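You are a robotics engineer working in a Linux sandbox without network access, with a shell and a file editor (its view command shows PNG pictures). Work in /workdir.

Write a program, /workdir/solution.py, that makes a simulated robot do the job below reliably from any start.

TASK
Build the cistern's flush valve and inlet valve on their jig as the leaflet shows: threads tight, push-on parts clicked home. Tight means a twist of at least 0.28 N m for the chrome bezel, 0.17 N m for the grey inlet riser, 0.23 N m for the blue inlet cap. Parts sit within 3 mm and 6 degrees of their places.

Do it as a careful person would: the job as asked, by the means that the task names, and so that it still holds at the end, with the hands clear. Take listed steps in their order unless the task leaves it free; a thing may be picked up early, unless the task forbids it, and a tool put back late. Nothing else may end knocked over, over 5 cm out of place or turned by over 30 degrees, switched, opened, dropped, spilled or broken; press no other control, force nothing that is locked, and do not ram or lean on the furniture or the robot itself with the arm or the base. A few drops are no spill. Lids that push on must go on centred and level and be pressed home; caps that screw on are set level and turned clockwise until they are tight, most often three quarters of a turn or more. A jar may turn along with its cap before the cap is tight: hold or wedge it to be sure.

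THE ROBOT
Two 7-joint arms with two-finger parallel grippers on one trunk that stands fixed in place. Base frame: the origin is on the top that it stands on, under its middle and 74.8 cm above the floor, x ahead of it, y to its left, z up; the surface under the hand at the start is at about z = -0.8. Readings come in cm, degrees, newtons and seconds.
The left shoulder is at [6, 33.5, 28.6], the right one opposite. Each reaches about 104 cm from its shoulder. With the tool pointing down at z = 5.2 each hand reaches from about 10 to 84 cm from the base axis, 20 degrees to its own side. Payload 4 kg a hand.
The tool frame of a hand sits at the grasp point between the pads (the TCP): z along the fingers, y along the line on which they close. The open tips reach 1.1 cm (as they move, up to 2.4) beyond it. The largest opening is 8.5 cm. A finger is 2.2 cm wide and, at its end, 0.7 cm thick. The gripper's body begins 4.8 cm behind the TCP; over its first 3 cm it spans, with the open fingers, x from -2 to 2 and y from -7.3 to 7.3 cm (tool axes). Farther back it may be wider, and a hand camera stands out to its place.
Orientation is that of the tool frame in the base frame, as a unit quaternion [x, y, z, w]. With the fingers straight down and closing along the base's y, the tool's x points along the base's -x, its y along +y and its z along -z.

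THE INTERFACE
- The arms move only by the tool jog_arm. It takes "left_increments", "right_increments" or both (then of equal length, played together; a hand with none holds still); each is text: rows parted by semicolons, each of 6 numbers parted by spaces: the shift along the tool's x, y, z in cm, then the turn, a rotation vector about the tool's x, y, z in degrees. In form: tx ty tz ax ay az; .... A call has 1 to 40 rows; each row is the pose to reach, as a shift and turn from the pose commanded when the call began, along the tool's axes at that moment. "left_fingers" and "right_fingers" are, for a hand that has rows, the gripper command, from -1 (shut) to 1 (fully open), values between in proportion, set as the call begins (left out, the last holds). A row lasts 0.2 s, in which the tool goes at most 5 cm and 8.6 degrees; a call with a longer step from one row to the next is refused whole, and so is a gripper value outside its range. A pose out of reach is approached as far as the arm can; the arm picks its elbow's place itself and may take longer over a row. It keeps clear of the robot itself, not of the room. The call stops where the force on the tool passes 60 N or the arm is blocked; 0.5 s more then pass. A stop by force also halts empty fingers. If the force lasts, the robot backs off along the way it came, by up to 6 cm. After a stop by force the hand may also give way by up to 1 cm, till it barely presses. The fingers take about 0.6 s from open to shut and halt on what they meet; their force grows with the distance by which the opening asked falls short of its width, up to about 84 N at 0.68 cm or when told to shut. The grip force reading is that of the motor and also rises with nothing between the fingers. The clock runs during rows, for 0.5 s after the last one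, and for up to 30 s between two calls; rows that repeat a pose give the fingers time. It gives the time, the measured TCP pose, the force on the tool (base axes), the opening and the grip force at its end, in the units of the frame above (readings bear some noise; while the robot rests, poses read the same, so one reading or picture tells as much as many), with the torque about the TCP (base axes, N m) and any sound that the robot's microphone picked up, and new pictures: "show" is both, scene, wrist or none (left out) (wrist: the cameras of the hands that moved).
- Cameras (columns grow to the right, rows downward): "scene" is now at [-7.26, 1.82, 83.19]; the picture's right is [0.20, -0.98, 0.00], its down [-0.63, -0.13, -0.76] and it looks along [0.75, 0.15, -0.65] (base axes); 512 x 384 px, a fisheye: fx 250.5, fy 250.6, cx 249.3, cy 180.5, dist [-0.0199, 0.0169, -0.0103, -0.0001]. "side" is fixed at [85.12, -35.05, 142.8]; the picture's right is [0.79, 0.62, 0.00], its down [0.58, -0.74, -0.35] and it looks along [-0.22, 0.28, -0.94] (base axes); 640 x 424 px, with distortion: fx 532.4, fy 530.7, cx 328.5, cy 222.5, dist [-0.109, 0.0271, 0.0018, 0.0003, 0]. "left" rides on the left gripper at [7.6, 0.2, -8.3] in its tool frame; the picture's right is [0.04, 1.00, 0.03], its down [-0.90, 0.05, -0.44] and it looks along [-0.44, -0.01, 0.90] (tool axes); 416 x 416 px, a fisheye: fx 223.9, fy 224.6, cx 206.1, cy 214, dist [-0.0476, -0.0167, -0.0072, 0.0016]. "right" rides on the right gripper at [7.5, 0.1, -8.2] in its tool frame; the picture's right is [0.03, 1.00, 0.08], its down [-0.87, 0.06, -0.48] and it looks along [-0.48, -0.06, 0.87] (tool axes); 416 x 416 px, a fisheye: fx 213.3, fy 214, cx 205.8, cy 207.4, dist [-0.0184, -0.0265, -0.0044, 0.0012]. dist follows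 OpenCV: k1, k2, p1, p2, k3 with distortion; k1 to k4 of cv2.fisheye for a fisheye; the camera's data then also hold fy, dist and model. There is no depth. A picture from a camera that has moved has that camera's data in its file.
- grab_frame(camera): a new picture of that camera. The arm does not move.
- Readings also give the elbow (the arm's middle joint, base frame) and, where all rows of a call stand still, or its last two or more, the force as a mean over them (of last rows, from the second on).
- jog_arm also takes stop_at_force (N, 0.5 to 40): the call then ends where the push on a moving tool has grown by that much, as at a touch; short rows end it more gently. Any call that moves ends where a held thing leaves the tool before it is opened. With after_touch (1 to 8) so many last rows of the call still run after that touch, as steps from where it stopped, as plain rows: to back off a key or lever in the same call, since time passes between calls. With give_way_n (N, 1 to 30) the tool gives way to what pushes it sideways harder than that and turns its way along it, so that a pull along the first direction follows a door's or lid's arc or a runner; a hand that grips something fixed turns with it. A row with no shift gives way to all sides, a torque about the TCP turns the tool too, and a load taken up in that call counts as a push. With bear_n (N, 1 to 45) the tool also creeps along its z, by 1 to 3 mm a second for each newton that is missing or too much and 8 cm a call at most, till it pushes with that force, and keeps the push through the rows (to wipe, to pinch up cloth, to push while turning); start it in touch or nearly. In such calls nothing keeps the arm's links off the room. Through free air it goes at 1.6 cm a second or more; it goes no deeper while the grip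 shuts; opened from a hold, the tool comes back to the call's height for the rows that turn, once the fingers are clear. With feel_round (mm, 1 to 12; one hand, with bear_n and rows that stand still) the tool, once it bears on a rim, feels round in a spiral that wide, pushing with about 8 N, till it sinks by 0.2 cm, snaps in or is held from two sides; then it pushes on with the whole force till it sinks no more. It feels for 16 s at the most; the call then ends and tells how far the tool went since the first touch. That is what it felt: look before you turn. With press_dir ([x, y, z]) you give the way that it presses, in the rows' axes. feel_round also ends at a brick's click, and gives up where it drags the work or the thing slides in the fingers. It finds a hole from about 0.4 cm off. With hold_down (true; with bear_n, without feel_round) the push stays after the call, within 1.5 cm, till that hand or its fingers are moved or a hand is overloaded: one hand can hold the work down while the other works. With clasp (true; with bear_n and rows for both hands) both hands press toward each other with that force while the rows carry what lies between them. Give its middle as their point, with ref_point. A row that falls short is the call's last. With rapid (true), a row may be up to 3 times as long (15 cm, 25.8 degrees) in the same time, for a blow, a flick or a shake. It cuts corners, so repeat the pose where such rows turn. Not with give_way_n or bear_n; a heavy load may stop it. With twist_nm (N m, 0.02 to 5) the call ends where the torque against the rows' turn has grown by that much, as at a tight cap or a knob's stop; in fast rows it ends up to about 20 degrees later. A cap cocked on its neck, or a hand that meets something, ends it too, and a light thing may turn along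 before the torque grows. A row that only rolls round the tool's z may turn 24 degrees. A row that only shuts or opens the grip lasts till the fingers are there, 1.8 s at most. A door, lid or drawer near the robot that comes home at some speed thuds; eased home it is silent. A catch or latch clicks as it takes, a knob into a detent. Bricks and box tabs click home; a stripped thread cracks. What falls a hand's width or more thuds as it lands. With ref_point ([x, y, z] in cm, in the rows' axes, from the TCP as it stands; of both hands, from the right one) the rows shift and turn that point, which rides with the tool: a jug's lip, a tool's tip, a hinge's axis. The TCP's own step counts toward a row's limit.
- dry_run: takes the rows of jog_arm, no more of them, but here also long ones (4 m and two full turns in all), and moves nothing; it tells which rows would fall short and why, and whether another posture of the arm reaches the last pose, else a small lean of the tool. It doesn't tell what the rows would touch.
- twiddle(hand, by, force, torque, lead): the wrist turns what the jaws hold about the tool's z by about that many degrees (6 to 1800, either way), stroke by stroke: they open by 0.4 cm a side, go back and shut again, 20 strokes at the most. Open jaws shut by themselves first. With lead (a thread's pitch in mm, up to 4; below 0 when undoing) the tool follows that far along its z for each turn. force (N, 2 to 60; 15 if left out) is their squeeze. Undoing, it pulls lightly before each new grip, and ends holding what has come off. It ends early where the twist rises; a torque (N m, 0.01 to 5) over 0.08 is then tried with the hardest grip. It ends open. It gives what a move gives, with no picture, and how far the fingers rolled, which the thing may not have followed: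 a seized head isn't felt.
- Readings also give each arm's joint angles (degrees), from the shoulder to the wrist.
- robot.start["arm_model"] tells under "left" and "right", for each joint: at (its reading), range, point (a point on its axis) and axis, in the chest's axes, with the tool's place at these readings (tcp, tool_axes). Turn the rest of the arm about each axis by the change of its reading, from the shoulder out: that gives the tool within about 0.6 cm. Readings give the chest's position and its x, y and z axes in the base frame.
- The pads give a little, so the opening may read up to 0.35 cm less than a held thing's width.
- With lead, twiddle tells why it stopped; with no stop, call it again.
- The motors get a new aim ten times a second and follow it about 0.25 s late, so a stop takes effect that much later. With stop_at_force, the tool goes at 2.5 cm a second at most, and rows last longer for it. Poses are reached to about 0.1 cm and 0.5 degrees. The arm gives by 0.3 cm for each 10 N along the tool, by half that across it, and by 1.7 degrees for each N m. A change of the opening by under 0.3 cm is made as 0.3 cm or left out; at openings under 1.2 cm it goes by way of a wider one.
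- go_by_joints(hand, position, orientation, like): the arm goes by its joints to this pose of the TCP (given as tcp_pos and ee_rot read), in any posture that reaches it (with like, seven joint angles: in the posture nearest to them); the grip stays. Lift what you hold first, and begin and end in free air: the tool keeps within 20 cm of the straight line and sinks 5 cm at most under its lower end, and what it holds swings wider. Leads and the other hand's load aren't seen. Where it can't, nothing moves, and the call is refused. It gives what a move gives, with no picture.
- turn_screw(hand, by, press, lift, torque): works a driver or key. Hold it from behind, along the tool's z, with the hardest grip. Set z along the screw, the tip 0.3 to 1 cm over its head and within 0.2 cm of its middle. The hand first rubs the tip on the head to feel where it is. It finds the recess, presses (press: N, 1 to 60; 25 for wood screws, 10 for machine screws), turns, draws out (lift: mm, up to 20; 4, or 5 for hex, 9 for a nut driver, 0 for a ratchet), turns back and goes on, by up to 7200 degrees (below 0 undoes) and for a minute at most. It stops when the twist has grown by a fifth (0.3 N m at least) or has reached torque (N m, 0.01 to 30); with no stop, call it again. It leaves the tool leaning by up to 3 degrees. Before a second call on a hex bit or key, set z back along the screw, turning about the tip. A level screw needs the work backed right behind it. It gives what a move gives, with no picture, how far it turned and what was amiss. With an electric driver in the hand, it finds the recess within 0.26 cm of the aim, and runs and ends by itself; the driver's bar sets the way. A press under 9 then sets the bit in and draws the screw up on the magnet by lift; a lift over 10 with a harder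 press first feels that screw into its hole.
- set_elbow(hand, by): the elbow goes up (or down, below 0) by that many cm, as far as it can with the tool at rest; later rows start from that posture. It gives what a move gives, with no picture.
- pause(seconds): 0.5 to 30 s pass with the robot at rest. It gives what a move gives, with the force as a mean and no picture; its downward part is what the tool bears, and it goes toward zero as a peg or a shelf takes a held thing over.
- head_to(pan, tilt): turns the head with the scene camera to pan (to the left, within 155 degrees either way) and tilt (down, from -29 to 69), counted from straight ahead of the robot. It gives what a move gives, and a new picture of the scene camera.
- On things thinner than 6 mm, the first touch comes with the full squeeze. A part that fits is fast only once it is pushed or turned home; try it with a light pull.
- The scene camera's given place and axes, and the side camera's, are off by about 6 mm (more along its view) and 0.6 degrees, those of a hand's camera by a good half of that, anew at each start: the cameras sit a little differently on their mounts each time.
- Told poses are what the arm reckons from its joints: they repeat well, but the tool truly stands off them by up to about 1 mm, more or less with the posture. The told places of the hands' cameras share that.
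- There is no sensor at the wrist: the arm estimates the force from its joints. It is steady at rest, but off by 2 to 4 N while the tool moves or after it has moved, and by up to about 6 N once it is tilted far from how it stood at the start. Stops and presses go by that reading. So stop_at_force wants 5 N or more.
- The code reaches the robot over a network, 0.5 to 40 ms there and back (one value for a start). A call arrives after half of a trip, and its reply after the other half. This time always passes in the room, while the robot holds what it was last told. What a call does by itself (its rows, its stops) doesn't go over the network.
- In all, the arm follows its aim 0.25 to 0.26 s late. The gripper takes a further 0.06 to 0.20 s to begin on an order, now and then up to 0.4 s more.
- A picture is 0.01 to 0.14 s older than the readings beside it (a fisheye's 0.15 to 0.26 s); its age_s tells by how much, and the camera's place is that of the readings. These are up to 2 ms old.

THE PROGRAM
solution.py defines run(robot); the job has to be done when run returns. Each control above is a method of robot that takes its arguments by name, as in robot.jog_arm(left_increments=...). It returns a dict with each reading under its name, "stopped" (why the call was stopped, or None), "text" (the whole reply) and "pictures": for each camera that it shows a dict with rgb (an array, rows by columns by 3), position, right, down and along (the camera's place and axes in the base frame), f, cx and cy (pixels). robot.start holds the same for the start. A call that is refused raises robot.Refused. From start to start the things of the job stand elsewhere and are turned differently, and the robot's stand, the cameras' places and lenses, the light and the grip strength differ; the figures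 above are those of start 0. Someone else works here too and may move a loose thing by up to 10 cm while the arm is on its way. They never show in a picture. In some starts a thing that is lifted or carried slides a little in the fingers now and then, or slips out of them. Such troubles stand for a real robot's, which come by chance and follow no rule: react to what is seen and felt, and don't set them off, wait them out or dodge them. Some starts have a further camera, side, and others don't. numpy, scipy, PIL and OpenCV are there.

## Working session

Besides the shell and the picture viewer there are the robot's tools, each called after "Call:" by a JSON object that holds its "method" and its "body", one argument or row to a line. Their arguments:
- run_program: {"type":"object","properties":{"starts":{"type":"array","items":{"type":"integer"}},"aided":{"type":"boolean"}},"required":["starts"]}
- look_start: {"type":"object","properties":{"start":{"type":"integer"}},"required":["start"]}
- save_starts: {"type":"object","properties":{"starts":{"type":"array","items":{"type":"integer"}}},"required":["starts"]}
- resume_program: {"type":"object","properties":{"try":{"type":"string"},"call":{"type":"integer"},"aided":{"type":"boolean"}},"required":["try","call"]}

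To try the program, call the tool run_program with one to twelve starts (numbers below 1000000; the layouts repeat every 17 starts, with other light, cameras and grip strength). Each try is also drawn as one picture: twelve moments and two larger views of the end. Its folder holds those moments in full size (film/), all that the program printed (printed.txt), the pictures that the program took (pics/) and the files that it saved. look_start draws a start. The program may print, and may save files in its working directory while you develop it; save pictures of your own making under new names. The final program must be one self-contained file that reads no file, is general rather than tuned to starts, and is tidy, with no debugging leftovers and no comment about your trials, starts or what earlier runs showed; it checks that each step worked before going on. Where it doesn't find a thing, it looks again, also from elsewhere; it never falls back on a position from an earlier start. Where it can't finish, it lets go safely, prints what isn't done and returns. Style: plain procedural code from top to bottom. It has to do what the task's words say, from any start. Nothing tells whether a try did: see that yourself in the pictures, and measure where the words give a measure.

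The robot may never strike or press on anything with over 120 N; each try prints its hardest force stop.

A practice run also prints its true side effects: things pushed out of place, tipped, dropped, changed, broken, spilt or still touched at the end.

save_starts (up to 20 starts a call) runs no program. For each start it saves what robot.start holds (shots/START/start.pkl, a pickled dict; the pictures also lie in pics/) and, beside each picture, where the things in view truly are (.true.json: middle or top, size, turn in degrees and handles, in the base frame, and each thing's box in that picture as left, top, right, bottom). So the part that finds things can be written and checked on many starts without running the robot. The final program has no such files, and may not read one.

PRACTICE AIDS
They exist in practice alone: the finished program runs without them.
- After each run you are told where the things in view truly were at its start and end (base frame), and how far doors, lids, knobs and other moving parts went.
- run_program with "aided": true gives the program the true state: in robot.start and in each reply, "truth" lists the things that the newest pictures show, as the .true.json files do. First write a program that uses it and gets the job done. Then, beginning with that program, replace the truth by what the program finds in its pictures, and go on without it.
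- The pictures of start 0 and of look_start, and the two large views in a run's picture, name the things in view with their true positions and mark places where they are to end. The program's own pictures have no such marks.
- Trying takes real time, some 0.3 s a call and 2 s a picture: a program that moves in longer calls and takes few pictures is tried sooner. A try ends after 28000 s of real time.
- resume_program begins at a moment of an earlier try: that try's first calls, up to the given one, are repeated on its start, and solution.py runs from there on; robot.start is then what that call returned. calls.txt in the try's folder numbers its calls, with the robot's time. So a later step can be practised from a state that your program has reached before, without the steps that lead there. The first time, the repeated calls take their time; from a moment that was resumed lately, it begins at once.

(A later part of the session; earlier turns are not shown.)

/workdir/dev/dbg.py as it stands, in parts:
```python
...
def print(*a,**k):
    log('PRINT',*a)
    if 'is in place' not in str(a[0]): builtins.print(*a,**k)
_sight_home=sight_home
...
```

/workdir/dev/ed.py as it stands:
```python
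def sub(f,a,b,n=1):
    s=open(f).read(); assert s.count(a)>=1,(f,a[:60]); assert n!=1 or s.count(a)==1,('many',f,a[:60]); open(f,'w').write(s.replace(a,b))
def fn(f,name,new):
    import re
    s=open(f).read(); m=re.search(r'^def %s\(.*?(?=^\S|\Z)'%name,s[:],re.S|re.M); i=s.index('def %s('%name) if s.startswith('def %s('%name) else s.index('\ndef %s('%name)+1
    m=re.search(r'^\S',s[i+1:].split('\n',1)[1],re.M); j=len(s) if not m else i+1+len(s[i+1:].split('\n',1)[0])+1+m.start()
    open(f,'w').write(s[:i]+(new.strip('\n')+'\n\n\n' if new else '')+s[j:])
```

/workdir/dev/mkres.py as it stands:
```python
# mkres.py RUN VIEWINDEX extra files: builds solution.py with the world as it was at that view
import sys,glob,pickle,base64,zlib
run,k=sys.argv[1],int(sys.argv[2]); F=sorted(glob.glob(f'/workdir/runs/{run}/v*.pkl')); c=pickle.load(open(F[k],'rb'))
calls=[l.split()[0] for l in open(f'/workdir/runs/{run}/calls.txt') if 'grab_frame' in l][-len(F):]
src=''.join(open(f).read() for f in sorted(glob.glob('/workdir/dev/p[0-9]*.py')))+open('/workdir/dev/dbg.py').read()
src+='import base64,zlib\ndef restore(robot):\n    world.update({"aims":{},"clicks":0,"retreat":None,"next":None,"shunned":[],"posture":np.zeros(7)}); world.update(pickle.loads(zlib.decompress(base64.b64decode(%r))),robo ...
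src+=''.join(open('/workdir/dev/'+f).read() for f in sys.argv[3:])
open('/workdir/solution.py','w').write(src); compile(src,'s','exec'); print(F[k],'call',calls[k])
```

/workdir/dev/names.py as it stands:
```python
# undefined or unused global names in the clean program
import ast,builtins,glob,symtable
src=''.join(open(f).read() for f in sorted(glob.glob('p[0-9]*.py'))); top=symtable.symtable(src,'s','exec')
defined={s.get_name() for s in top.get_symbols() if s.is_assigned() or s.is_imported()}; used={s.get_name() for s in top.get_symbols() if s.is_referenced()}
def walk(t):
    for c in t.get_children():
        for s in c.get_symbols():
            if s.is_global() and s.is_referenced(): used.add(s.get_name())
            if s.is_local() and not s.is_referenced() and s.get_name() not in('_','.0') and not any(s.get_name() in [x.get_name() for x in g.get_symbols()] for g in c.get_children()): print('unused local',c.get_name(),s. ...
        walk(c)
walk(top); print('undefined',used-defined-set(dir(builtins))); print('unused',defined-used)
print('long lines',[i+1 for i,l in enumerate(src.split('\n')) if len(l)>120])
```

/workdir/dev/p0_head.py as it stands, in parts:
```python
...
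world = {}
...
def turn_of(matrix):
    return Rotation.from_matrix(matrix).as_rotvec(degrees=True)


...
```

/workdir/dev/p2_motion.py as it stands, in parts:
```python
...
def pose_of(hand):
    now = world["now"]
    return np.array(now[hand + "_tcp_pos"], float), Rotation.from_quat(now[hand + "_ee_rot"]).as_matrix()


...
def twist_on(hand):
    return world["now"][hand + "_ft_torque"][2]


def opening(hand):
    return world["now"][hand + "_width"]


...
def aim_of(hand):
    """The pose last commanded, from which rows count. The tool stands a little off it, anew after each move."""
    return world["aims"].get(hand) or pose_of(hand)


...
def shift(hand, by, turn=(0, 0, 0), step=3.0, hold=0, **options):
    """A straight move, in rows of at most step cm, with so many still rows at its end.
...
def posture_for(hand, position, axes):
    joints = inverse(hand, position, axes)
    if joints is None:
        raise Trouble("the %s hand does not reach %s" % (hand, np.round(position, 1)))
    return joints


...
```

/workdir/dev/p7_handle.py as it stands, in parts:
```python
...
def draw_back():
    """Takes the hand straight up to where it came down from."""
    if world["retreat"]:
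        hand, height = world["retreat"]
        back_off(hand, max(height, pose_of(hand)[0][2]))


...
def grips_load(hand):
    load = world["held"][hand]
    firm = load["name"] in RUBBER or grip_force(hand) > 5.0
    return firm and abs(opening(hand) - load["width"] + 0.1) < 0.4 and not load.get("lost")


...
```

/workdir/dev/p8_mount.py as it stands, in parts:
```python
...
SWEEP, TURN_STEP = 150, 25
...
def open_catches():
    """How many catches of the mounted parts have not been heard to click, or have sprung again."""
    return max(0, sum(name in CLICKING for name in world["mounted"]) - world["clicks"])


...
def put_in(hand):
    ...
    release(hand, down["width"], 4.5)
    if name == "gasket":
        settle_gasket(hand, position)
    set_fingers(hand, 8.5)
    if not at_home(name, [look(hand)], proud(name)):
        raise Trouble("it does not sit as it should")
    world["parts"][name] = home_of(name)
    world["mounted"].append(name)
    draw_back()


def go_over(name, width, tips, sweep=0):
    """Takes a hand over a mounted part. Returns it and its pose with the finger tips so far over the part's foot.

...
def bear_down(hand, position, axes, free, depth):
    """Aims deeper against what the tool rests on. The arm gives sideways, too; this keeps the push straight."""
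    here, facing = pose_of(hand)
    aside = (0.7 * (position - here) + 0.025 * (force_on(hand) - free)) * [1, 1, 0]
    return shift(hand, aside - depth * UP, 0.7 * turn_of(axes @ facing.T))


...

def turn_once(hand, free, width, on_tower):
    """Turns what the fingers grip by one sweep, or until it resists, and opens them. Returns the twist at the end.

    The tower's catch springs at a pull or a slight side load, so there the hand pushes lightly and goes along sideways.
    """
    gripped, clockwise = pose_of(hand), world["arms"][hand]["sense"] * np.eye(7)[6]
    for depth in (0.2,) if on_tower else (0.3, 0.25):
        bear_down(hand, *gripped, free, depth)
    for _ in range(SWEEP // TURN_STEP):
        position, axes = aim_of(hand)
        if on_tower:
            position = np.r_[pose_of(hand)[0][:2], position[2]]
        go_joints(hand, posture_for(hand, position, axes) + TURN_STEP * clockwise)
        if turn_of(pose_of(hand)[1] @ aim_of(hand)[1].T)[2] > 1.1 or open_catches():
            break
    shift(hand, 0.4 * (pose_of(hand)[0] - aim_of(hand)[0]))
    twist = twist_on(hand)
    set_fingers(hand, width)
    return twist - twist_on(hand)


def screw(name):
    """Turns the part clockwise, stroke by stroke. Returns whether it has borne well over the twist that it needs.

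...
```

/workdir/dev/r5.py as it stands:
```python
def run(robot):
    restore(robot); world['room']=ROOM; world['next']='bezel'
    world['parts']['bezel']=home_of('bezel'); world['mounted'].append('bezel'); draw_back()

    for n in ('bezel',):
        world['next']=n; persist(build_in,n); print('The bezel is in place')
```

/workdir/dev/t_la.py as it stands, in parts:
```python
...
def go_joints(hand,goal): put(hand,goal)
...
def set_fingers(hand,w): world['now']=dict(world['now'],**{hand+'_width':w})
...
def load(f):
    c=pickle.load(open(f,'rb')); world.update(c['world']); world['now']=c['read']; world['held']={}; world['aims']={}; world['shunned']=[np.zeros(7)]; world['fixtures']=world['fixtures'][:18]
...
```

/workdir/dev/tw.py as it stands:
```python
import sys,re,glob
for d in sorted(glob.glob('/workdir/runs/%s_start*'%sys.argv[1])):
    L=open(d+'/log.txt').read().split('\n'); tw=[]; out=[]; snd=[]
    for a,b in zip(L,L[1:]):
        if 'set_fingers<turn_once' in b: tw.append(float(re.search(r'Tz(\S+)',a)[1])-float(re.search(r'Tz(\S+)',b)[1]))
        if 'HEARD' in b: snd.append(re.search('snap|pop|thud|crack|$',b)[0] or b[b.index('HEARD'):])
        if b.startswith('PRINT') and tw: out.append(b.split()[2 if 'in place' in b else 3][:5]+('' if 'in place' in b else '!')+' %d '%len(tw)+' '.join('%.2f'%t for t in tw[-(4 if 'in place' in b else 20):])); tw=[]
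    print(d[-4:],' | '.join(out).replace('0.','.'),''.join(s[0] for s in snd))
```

```bash
cd /workdir/dev; grep "home\|go_joints<turn_once\|HEARD" ../runs/051_start1017/log.txt | cut -c1-150 | sed -n '1,16p;44,70p' ; python3 tw.py 051; python3 mkres.py 044_start1015 57 r5.py
```

```text
 home bezel [-0.01  0.05 -0.  ] score 0.56
   go_joints<turn_once<screw< t719 r [44.2  -7.55 17.4 ]  F [-1.1 -1.6  4.8] Tz0.05 w 5.18 36.1 e[ 3  0 24]  
   go_joints<turn_once<screw< t721 r [44.2  -7.55 17.39]  F [ 1.1 -4.2  4. ] Tz0.00 w 5.18 36.6 e[ 0  0 23]  
   go_joints<turn_once<screw< t723 r [44.2  -7.56 17.38]  F [ 0.2 -1.6  3.7] Tz0.15 w 5.18 35.4 e[ 0 -1 22]  
   go_joints<turn_once<screw< t725 r [44.2  -7.57 17.37]  F [-1.4 -1.6  3.8] Tz0.09 w 5.18 36.2 e[ 0 -1 21]  
   go_joints<turn_once<screw< t727 r [44.2  -7.58 17.36]  F [ 1.6 -2.8  2.9] Tz0.04 w 5.18 36.2 e[ 0 -1 20]  
   go_joints<turn_once<screw< t729 r [44.19 -7.59 17.35]  F [ 0.2 -2.   3.8] Tz0.00 w 5.18 36.0 e[-1 -1 19]  
   go_joints<turn_once<screw< t744 r [44.2  -7.55 17.35]  F [-2.2 -1.1  3.2] Tz0.04 w 5.28 32.6 e[ 0  0 19]  
   go_joints<turn_once<screw< t746 r [44.21 -7.56 17.34]  F [-2.1 -3.2  2.6] Tz0.11 w 5.28 32.4 e[ 1 -1 18]  
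   go_joints<turn_once<screw< t748 r [44.21 -7.56 17.33]  F [-1.5 -2.2  2.2] Tz0.08 w 5.28 32.5 e[ 0  0 17]  
   go_joints<turn_once<screw< t750 r [44.21 -7.56 17.32]  F [-1.3 -0.9  4.8] Tz0.04 w 5.28 32.6 e[ 0  0 16]  
   go_joints<turn_once<screw< t752 r [44.2  -7.57 17.31]  F [-1.5 -3.   1.4] Tz0.13 w 5.28 32.2 e[-1 -1 15]  
   go_joints<turn_once<screw< t754 r [44.2  -7.57 17.3 ]  F [-2.  -0.8  3.5] Tz0.12 w 5.28 32.2 e[ 0  0 14]  
   go_joints<turn_once<screw< t769 r [44.21 -7.54 17.39]  F [-1.8 -0.1  3.1] Tz0.00 w 5.28 27.6 e[ 3 -1 23]  
   go_joints<turn_once<screw< t771 r [44.21 -7.52 17.38]  F [-0.9 -0.9  3.4] Tz0.00 w 5.28 28.0 e[ 0  2 22]  
   go_joints<turn_once<screw< t773 r [44.21 -7.54 17.37]  F [-2.1 -0.4  1.9] Tz-0.05 w 5.28 27.6 e[ 0 -2 21]  
   go_joints<turn_once<screw< t893 r [44.16 -7.63 17.37]  F [-2.7 -1.8  6.3] Tz-0.05 w 5.28 21.7 e[-1  0 21]  
   go_joints<turn_once<screw< t895 r [44.15 -7.61 17.36]  F [-2.4 -0.8  4.1] Tz0.11 w 5.28 22.3 e[-1  2 20]  
   go_joints<turn_once<screw< t897 r [44.13 -7.59 17.35]  F [-0.5 -1.2  4.7] Tz0.03 w 5.28 22.1 e[-2  2 19]  
   go_joints<turn_once<screw< t899 r [44.15 -7.55 17.34]  F [-0.6 -0.1  4.4] Tz0.13 w 5.28 21.6 e[ 2  4 18]  
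   go_joints<turn_once<screw< t901 r [44.14 -7.52 17.32]  F [-2.  -0.5  4.6] Tz0.98 w 5.28 26.2 e[-1  3 16]  
 at_home bezel [ 0.02 -0.02 -0.09] [-1.07  0.82 56.98] score 0.59
1017 bezel 8 .01 .08 -.10 .97 
/workdir/runs/044_start1015/v057_putin-bezel.pkl call 531
```

Call:
{"method": "resume_program", "body": {
  "try": "044_start1015",
  "call": 531
}}

```text
start 1015: the program ran to its end; ended at 956 s after 138 calls; force stops 0; side effects: none; picture: runs/052_start1015/film.png
truly, at the start (base frame, cm): black base gasket middle [71.4, 30.7, -0.2]; red flush seal middle [98.7, 22.9, -0.2]; white overflow tube middle [52.6, 13.3, 4.3], turned -113.0 degrees; blue float middle [39.0, 9.7, 1.1], turned -65.0 degrees; green centre button middle [68.3, 4.4, 1.8], turned 21.0 degrees; black float cup middle [24.7, 4.1, 1.3], turned 148.0 degrees; yellow inlet filter middle [25.3, -3.4, 1.0], turned -122.0 degrees; orange diaphragm middle [19.5, 23.0, -0.2], turned -111.0 degrees; grey valve seat middle [59.4, 23.3, 1.5], turned -134.0 degrees; white valve tower middle [81.3, 16.2, 2.1], turned -134.0 degrees; chrome bezel middle [53.9, -4.0, 0.4], turned -52.0 degrees; teal ring button middle [84.2, 30.7, 0.1], turned -66.0 degrees; grey inlet riser middle [28.4, -10.4, 7.5], turned -167.0 degrees; blue inlet cap middle [51.3, 25.6, 1.0], turned 60.0 degrees; leaflet middle [60.4, -21.7, 12.4], turned -166.0 degrees
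truly, at the end (base frame, cm): black base gasket middle [51.8, 5.8, 3.0]; green centre button middle [68.3, 4.4, 1.8], turned 21.0 degrees; black float cup middle [24.7, 4.1, 1.3], turned 148.0 degrees; yellow inlet filter middle [25.3, -3.4, 1.0], turned -122.0 degrees; orange diaphragm middle [19.5, 23.0, -0.2], turned -111.0 degrees; grey valve seat middle [51.9, 5.6, 2.7], turned 131.0 degrees; white valve tower middle [51.8, 5.7, 9.7], turned 106.0 degrees; chrome bezel middle [51.8, 5.7, 15.0], turned 23.0 degrees; teal ring button middle [84.2, 30.7, 0.1], turned -66.0 degrees; grey inlet riser middle [28.4, -10.4, 7.5], turned -167.0 degrees; blue inlet cap middle [51.3, 25.6, 1.0], turned 60.0 degrees; leaflet middle [60.4, -21.7, 12.4], turned -166.0 degrees
```

```bash
cd /workdir/dev; grep "home\|go_joints<turn_once\|HEARD" ../runs/052_start1015/log.txt | cut -c1-150 | sed -n '1,10p;44,80p' ; python3 tw.py 052
```

```text
 home bezel [ 0.1   0.16 -0.  ] score 0.57
   go_joints<turn_once<screw< t706 l [52.04  5.77 16.85]  F [ 0.8 -1.4  6. ] Tz0.13 w 5.02 31.8 e[ 4 -5 19]  
   go_joints<turn_once<screw< t708 l [52.04  5.73 16.85]  F [-0.5 -0.5  6.4] Tz0.15 w 4.98 32.2 e[ 0 -4 19]  
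   go_joints<turn_once<screw< t710 l [51.95  5.73 16.83]  F [ 0.  -1.4  5.4] Tz0.04 w 4.98 31.8 e[-9  0 17]  HEARD pop
   set_fingers<turn_once<scre t711 l [51.98  5.75 16.7 ]  F [0.6 0.5 2.8] Tz0.01 w 6.08 0.1 e[-2  2 -3]  HEARD snap
   go_joints<turn_once<screw< t720 l [52.02  5.85 16.9 ]  F [ 0.4 -1.4  3.4] Tz0.17 w 5.05 29.4 e[ 2 -4 24]  
   go_joints<turn_once<screw< t722 l [51.99  5.8  16.89]  F [ 1.6 -1.1  4.3] Tz0.07 w 5.05 29.2 e[-3 -5 23]  
   go_joints<turn_once<screw< t724 l [51.97  5.72 16.88]  F [-0.3 -1.3  3.9] Tz0.00 w 5.05 29.3 e[-2 -8 22]  
   go_joints<turn_once<screw< t725 l [51.93  5.67 16.87]  F [-1.9 -0.8  5.7] Tz0.07 w 5.05 29.7 e[-4 -5 21]  
   go_joints<turn_once<screw< t727 l [51.87  5.67 16.85]  F [-1.3  0.   4.4] Tz0.08 w 5.05 29.5 e[-6  0 19]  
   go_joints<turn_once<screw< t877 l [52.01  5.85 16.76]  F [ 2.6 -2.2  4.2] Tz0.46 w 5.05 22.0 e[ 3 -4 10]  
   go_joints<turn_once<screw< t878 l [51.96  5.81 16.64]  F [ 0.  -2.9  2.9] Tz0.47 w 5.05 27.0 e[-5 -4 -2]  
   go_joints<turn_once<screw< t880 l [51.92  5.78 16.61]  F [-0.7 -2.5  2.1] Tz0.41 w 5.05 24.3 e[-4 -3 -5]  
   go_joints<turn_once<screw< t883 l [51.88  5.79 16.6 ]  F [-0.9  1.2  1.8] Tz0.37 w 5.05 26.5 e[-4  1 -6]  
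   go_joints<turn_once<screw< t885 l [51.85  5.75 16.7 ]  F [-1.2 -0.8  1.2] Tz0.22 w 5.05 22.8 e[-3 -4  4]  
   go_joints<turn_once<screw< t887 l [51.8   5.72 16.7 ]  F [-3.4 -0.2  2.3] Tz0.31 w 5.02 24.1 e[-5 -3  4]  
   go_joints<turn_once<screw< t903 l [52.04  5.85 16.76]  F [ 2.4 -1.6  2.1] Tz0.58 w 5.05 25.7 e[ 4 -8 10]  
   go_joints<turn_once<screw< t904 l [52.05  5.77 16.68]  F [-1.5 -3.2  1.6] Tz0.54 w 5.05 29.9 e[ 1 -8  2]  
   go_joints<turn_once<screw< t906 l [52.04  5.66 16.63]  F [-1.2 -3.1  3. ] Tz0.40 w 5.05 26.7 e[ -1 -11  -3]  
   go_joints<turn_once<screw< t908 l [51.92  5.64 16.63]  F [-2.3 -2.7  0.9] Tz0.51 w 5.05 29.2 e[-12  -2  -3]  
   go_joints<turn_once<screw< t910 l [51.87  5.65 16.62]  F [-0.2 -0.9  1.7] Tz0.25 w 5.02 25.0 e[-5  1 -4]  
   go_joints<turn_once<screw< t912 l [51.77  5.65 16.63]  F [-2.3  0.6  2.2] Tz0.37 w 5.02 26.6 e[-10   0  -3]  
   go_joints<turn_once<screw< t927 l [52.07  5.86 16.74]  F [ 3.7 -2.8  4.1] Tz0.72 w 5.05 34.1 e[ 7 -2  8]  
   go_joints<turn_once<screw< t929 l [52.04  5.79 16.66]  F [ 0.1 -3.5  2. ] Tz0.70 w 5.05 38.3 e[-3 -7  0]  
   go_joints<turn_once<screw< t931 l [51.98  5.74 16.62]  F [-0.2 -2.9  1.9] Tz0.64 w 5.05 35.4 e[-6 -5 -4]  
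   go_joints<turn_once<screw< t933 l [51.9   5.74 16.62]  F [-2.4 -1.2  2.9] Tz0.61 w 5.05 38.1 e[-8  0 -4]  
   go_joints<turn_once<screw< t935 l [51.86  5.77 16.63]  F [-1.4  0.   2.1] Tz0.32 w 5.02 33.9 e[-4  3 -3]  
   go_joints<turn_once<screw< t937 l [51.85  5.8  16.63]  F [ 0.7 -0.8  2.4] Tz0.25 w 5.02 34.2 e[-1  3 -3]  
   go_joints<turn_once<screw< t951 l [52.05  5.87 16.76]  F [ 2.6 -4.4  3.7] Tz1.12 w 5.02 49.7 e[ 7 -3 10]  
 at_home bezel [ 0.04  0.16 -0.02] [-1.56 -0.31 56.98] score 0.63
1015 bezel 12 .25 .15 .18 1.14 ps
```

```bash
cd /workdir/dev; grep -n -A14 "^GRIPS" p6_plan.py p5_parts.py | cut -c1-170
cat > t_open.py <<'E'
import glob,pickle,collections,numpy as np
D=collections.defaultdict(list)
for f in sorted(glob.glob('/workdir/runs/04[04]_start*/v*_p[iu]*.pkl')):
    c=pickle.load(open(f,'rb')); h=c['hand']; L=c['world']['held'].get(h)
    if L: D[L['name']].append(round(c['read'][h+'_width']-L['width'],2))
for n,v in D.items():
    v=sorted(v); print(n,len(v),v[:5],'med',v[len(v)//2],v[-4:])
E
python3 t_open.py | sed 's/np.float64//g'
```

```text
p6_plan.py:14:GRIPS = {
p6_plan.py-15-    "gasket": (1.6, 0, 0.4, 0), "seat": (2.9, 3.05, 3.4, 1), "seal": (1.97, 0, 0.4, 0.3),
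p6_plan.py-16-    "tube": (0.95, 6.0, 5.8, 1), "float": (2.1, 2.3, 2.0, 1), "tower": (2.9, 6.8, 6.8, 1),
p6_plan.py-17-    "bezel": (2.7, 0.6, 1.75, 1), "ring": (2.25, 0.7, 1.0, 1), "button": (1.0, 3.4, 3.75, 1),
p6_plan.py-18-    "riser": (1.0, 10.5, 9.0, 1), "cup": (2.6, 1.5, 2.2, 1), "filter": (1.0, 1.9, 2.25, 1),
p6_plan.py-19-    "diaphragm": (1.0, 0, 0.45, 0.3), "cap": (1.7, 1.0, 1.8, 1),
p6_plan.py-20-}
p6_plan.py-21-
p6_plan.py-22-LIMP = ("gasket", "seal")
p6_plan.py-23-RUBBER = LIMP + ("diaphragm",)
p6_plan.py-24-FLAT = ("seal", "bezel", "ring", "diaphragm")
p6_plan.py-25-
p6_plan.py-26-# The least gap that the hand keeps from other things: as a rule, and where there is no other way.
p6_plan.py-27-ROOM, NO_ROOM = 0.15, -0.05
p6_plan.py-28-
gasket 47 [(-0.05), (-0.05), (-0.05), (-0.05), (-0.04)] med -0.0 [(0.05), (0.05), (0.05), (0.05)]
seat 53 [(-0.25), (-0.19), (-0.19), (-0.18), (-0.17)] med -0.05 [(0.01), (0.01), (0.02), (0.02)]
seal 49 [(-0.5), (-0.33), (-0.33), (-0.32), (-0.32)] med -0.29 [(-0.24), (-0.24), (-0.23), (-0.23)]
tube 61 [(-0.03), (-0.03), (-0.02), (-0.02), (-0.02)] med 0.03 [(0.06), (0.06), (0.06), (0.06)]
float 55 [(-0.95), (-0.17), (-0.16), (-0.16), (-0.16)] med -0.04 [(0.01), (0.01), (0.01), (0.01)]
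tower 70 [(-0.12), (-0.12), (-0.1), (-0.1), (-0.09)] med -0.03 [(0.01), (0.01), (0.01), (0.03)]
bezel 52 [(-0.16), (-0.13), (-0.12), (-0.11), (-0.1)] med -0.04 [(-0.01), (-0.01), (0.0), (0.0)]
ring 49 [(-0.96), (-0.12), (-0.1), (-0.1), (-0.1)] med -0.01 [(0.04), (0.04), (0.05), (0.05)]
button 53 [(-0.05), (-0.05), (-0.05), (-0.05), (-0.04)] med -0.02 [(0.01), (0.01), (0.01), (0.01)]
riser 49 [(0.04), (0.05), (0.06), (0.06), (0.06)] med 0.08 [(0.11), (0.11), (0.11), (0.11)]
cup 45 [(-0.98), (-0.18), (-0.17), (-0.17), (-0.16)] med -0.06 [(0.01), (0.01), (0.01), (0.01)]
filter 50 [(-1.05), (-0.09), (-0.06), (-0.05), (-0.05)] med -0.02 [(-0.0), (-0.0), (0.0), (0.0)]
diaphragm 49 [(-0.35), (-0.35), (-0.27), (-0.27), (-0.27)] med -0.18 [(-0.07), (-0.07), (-0.07), (-0.07)]
cap 44 [(-0.96), (-0.1), (-0.1), (-0.1), (-0.09)] med -0.05 [(-0.01), (-0.01), (0.0), (0.0)]
```

```bash
cd /workdir/dev
python3 - <<'E'
from ed import *
fn('p8_mount.py','turn_once','''
def turn_once(hand, free, width, on_tower):
    """Turns what the fingers grip by one sweep, or until it resists, and opens them. Returns the twist at the end.

    A pull or a slight side load springs the tower's catch, so there the hand pushes lightly and gives way sideways.
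    """
    gripped, clockwise = pose_of(hand), world["arms"][hand]["sense"] * np.eye(7)[6]
    for depth in (0.2,) if on_tower else (0.3, 0.25):
        bear_down(hand, *gripped, free, depth)
    idle = twist_on(hand)
    for _ in range(SWEEP // TURN_STEP):
        position, axes = aim_of(hand)
        if on_tower:
            position = np.r_[pose_of(hand)[0][:2], position[2]]
        go_joints(hand, posture_for(hand, position, axes) + TURN_STEP * clockwise)
        lag = turn_of(pose_of(hand)[1] @ aim_of(hand)[1].T)[2]
        if lag > 1.1 or twist_on(hand) - idle > 0.45 or open_catches():
            break
    shift(hand, 0.4 * (pose_of(hand)[0] - aim_of(hand)[0]))
    twist = twist_on(hand)
    set_fingers(hand, width)
    return twist - twist_on(hand)
''')
sub('p7_handle.py','abs(opening(hand) - load["width"] + 0.1) < 0.4 and','abs(opening(hand) - load["width"] + 0.15) < 0.45 and')
sub('p8_mount.py','''    draw_back()
    return tight
''','''    draw_back()
    if tight:
        print("The %s is tight: it has borne %.2f N m." % (name, max(twists)))
    return tight
''')
E
python3 names.py | tail -3
sed -i "s/if 'is in place' not in str(a\[0\]):/if 'is in place' not in str(a[0]) and 'is tight' not in str(a[0]):/" dbg.py
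sed -i "s/if b.startswith('PRINT') and tw:/if b.startswith('PRINT') and 'is tight' not in b and tw:/" tw.py
sh mk.sh dbg.py; df -h /workdir | tail -1
```

```text
undefined set()
unused {'run'}
long lines []
built 2161
/dev/vda        252G  7.7G   74G  10% /
```

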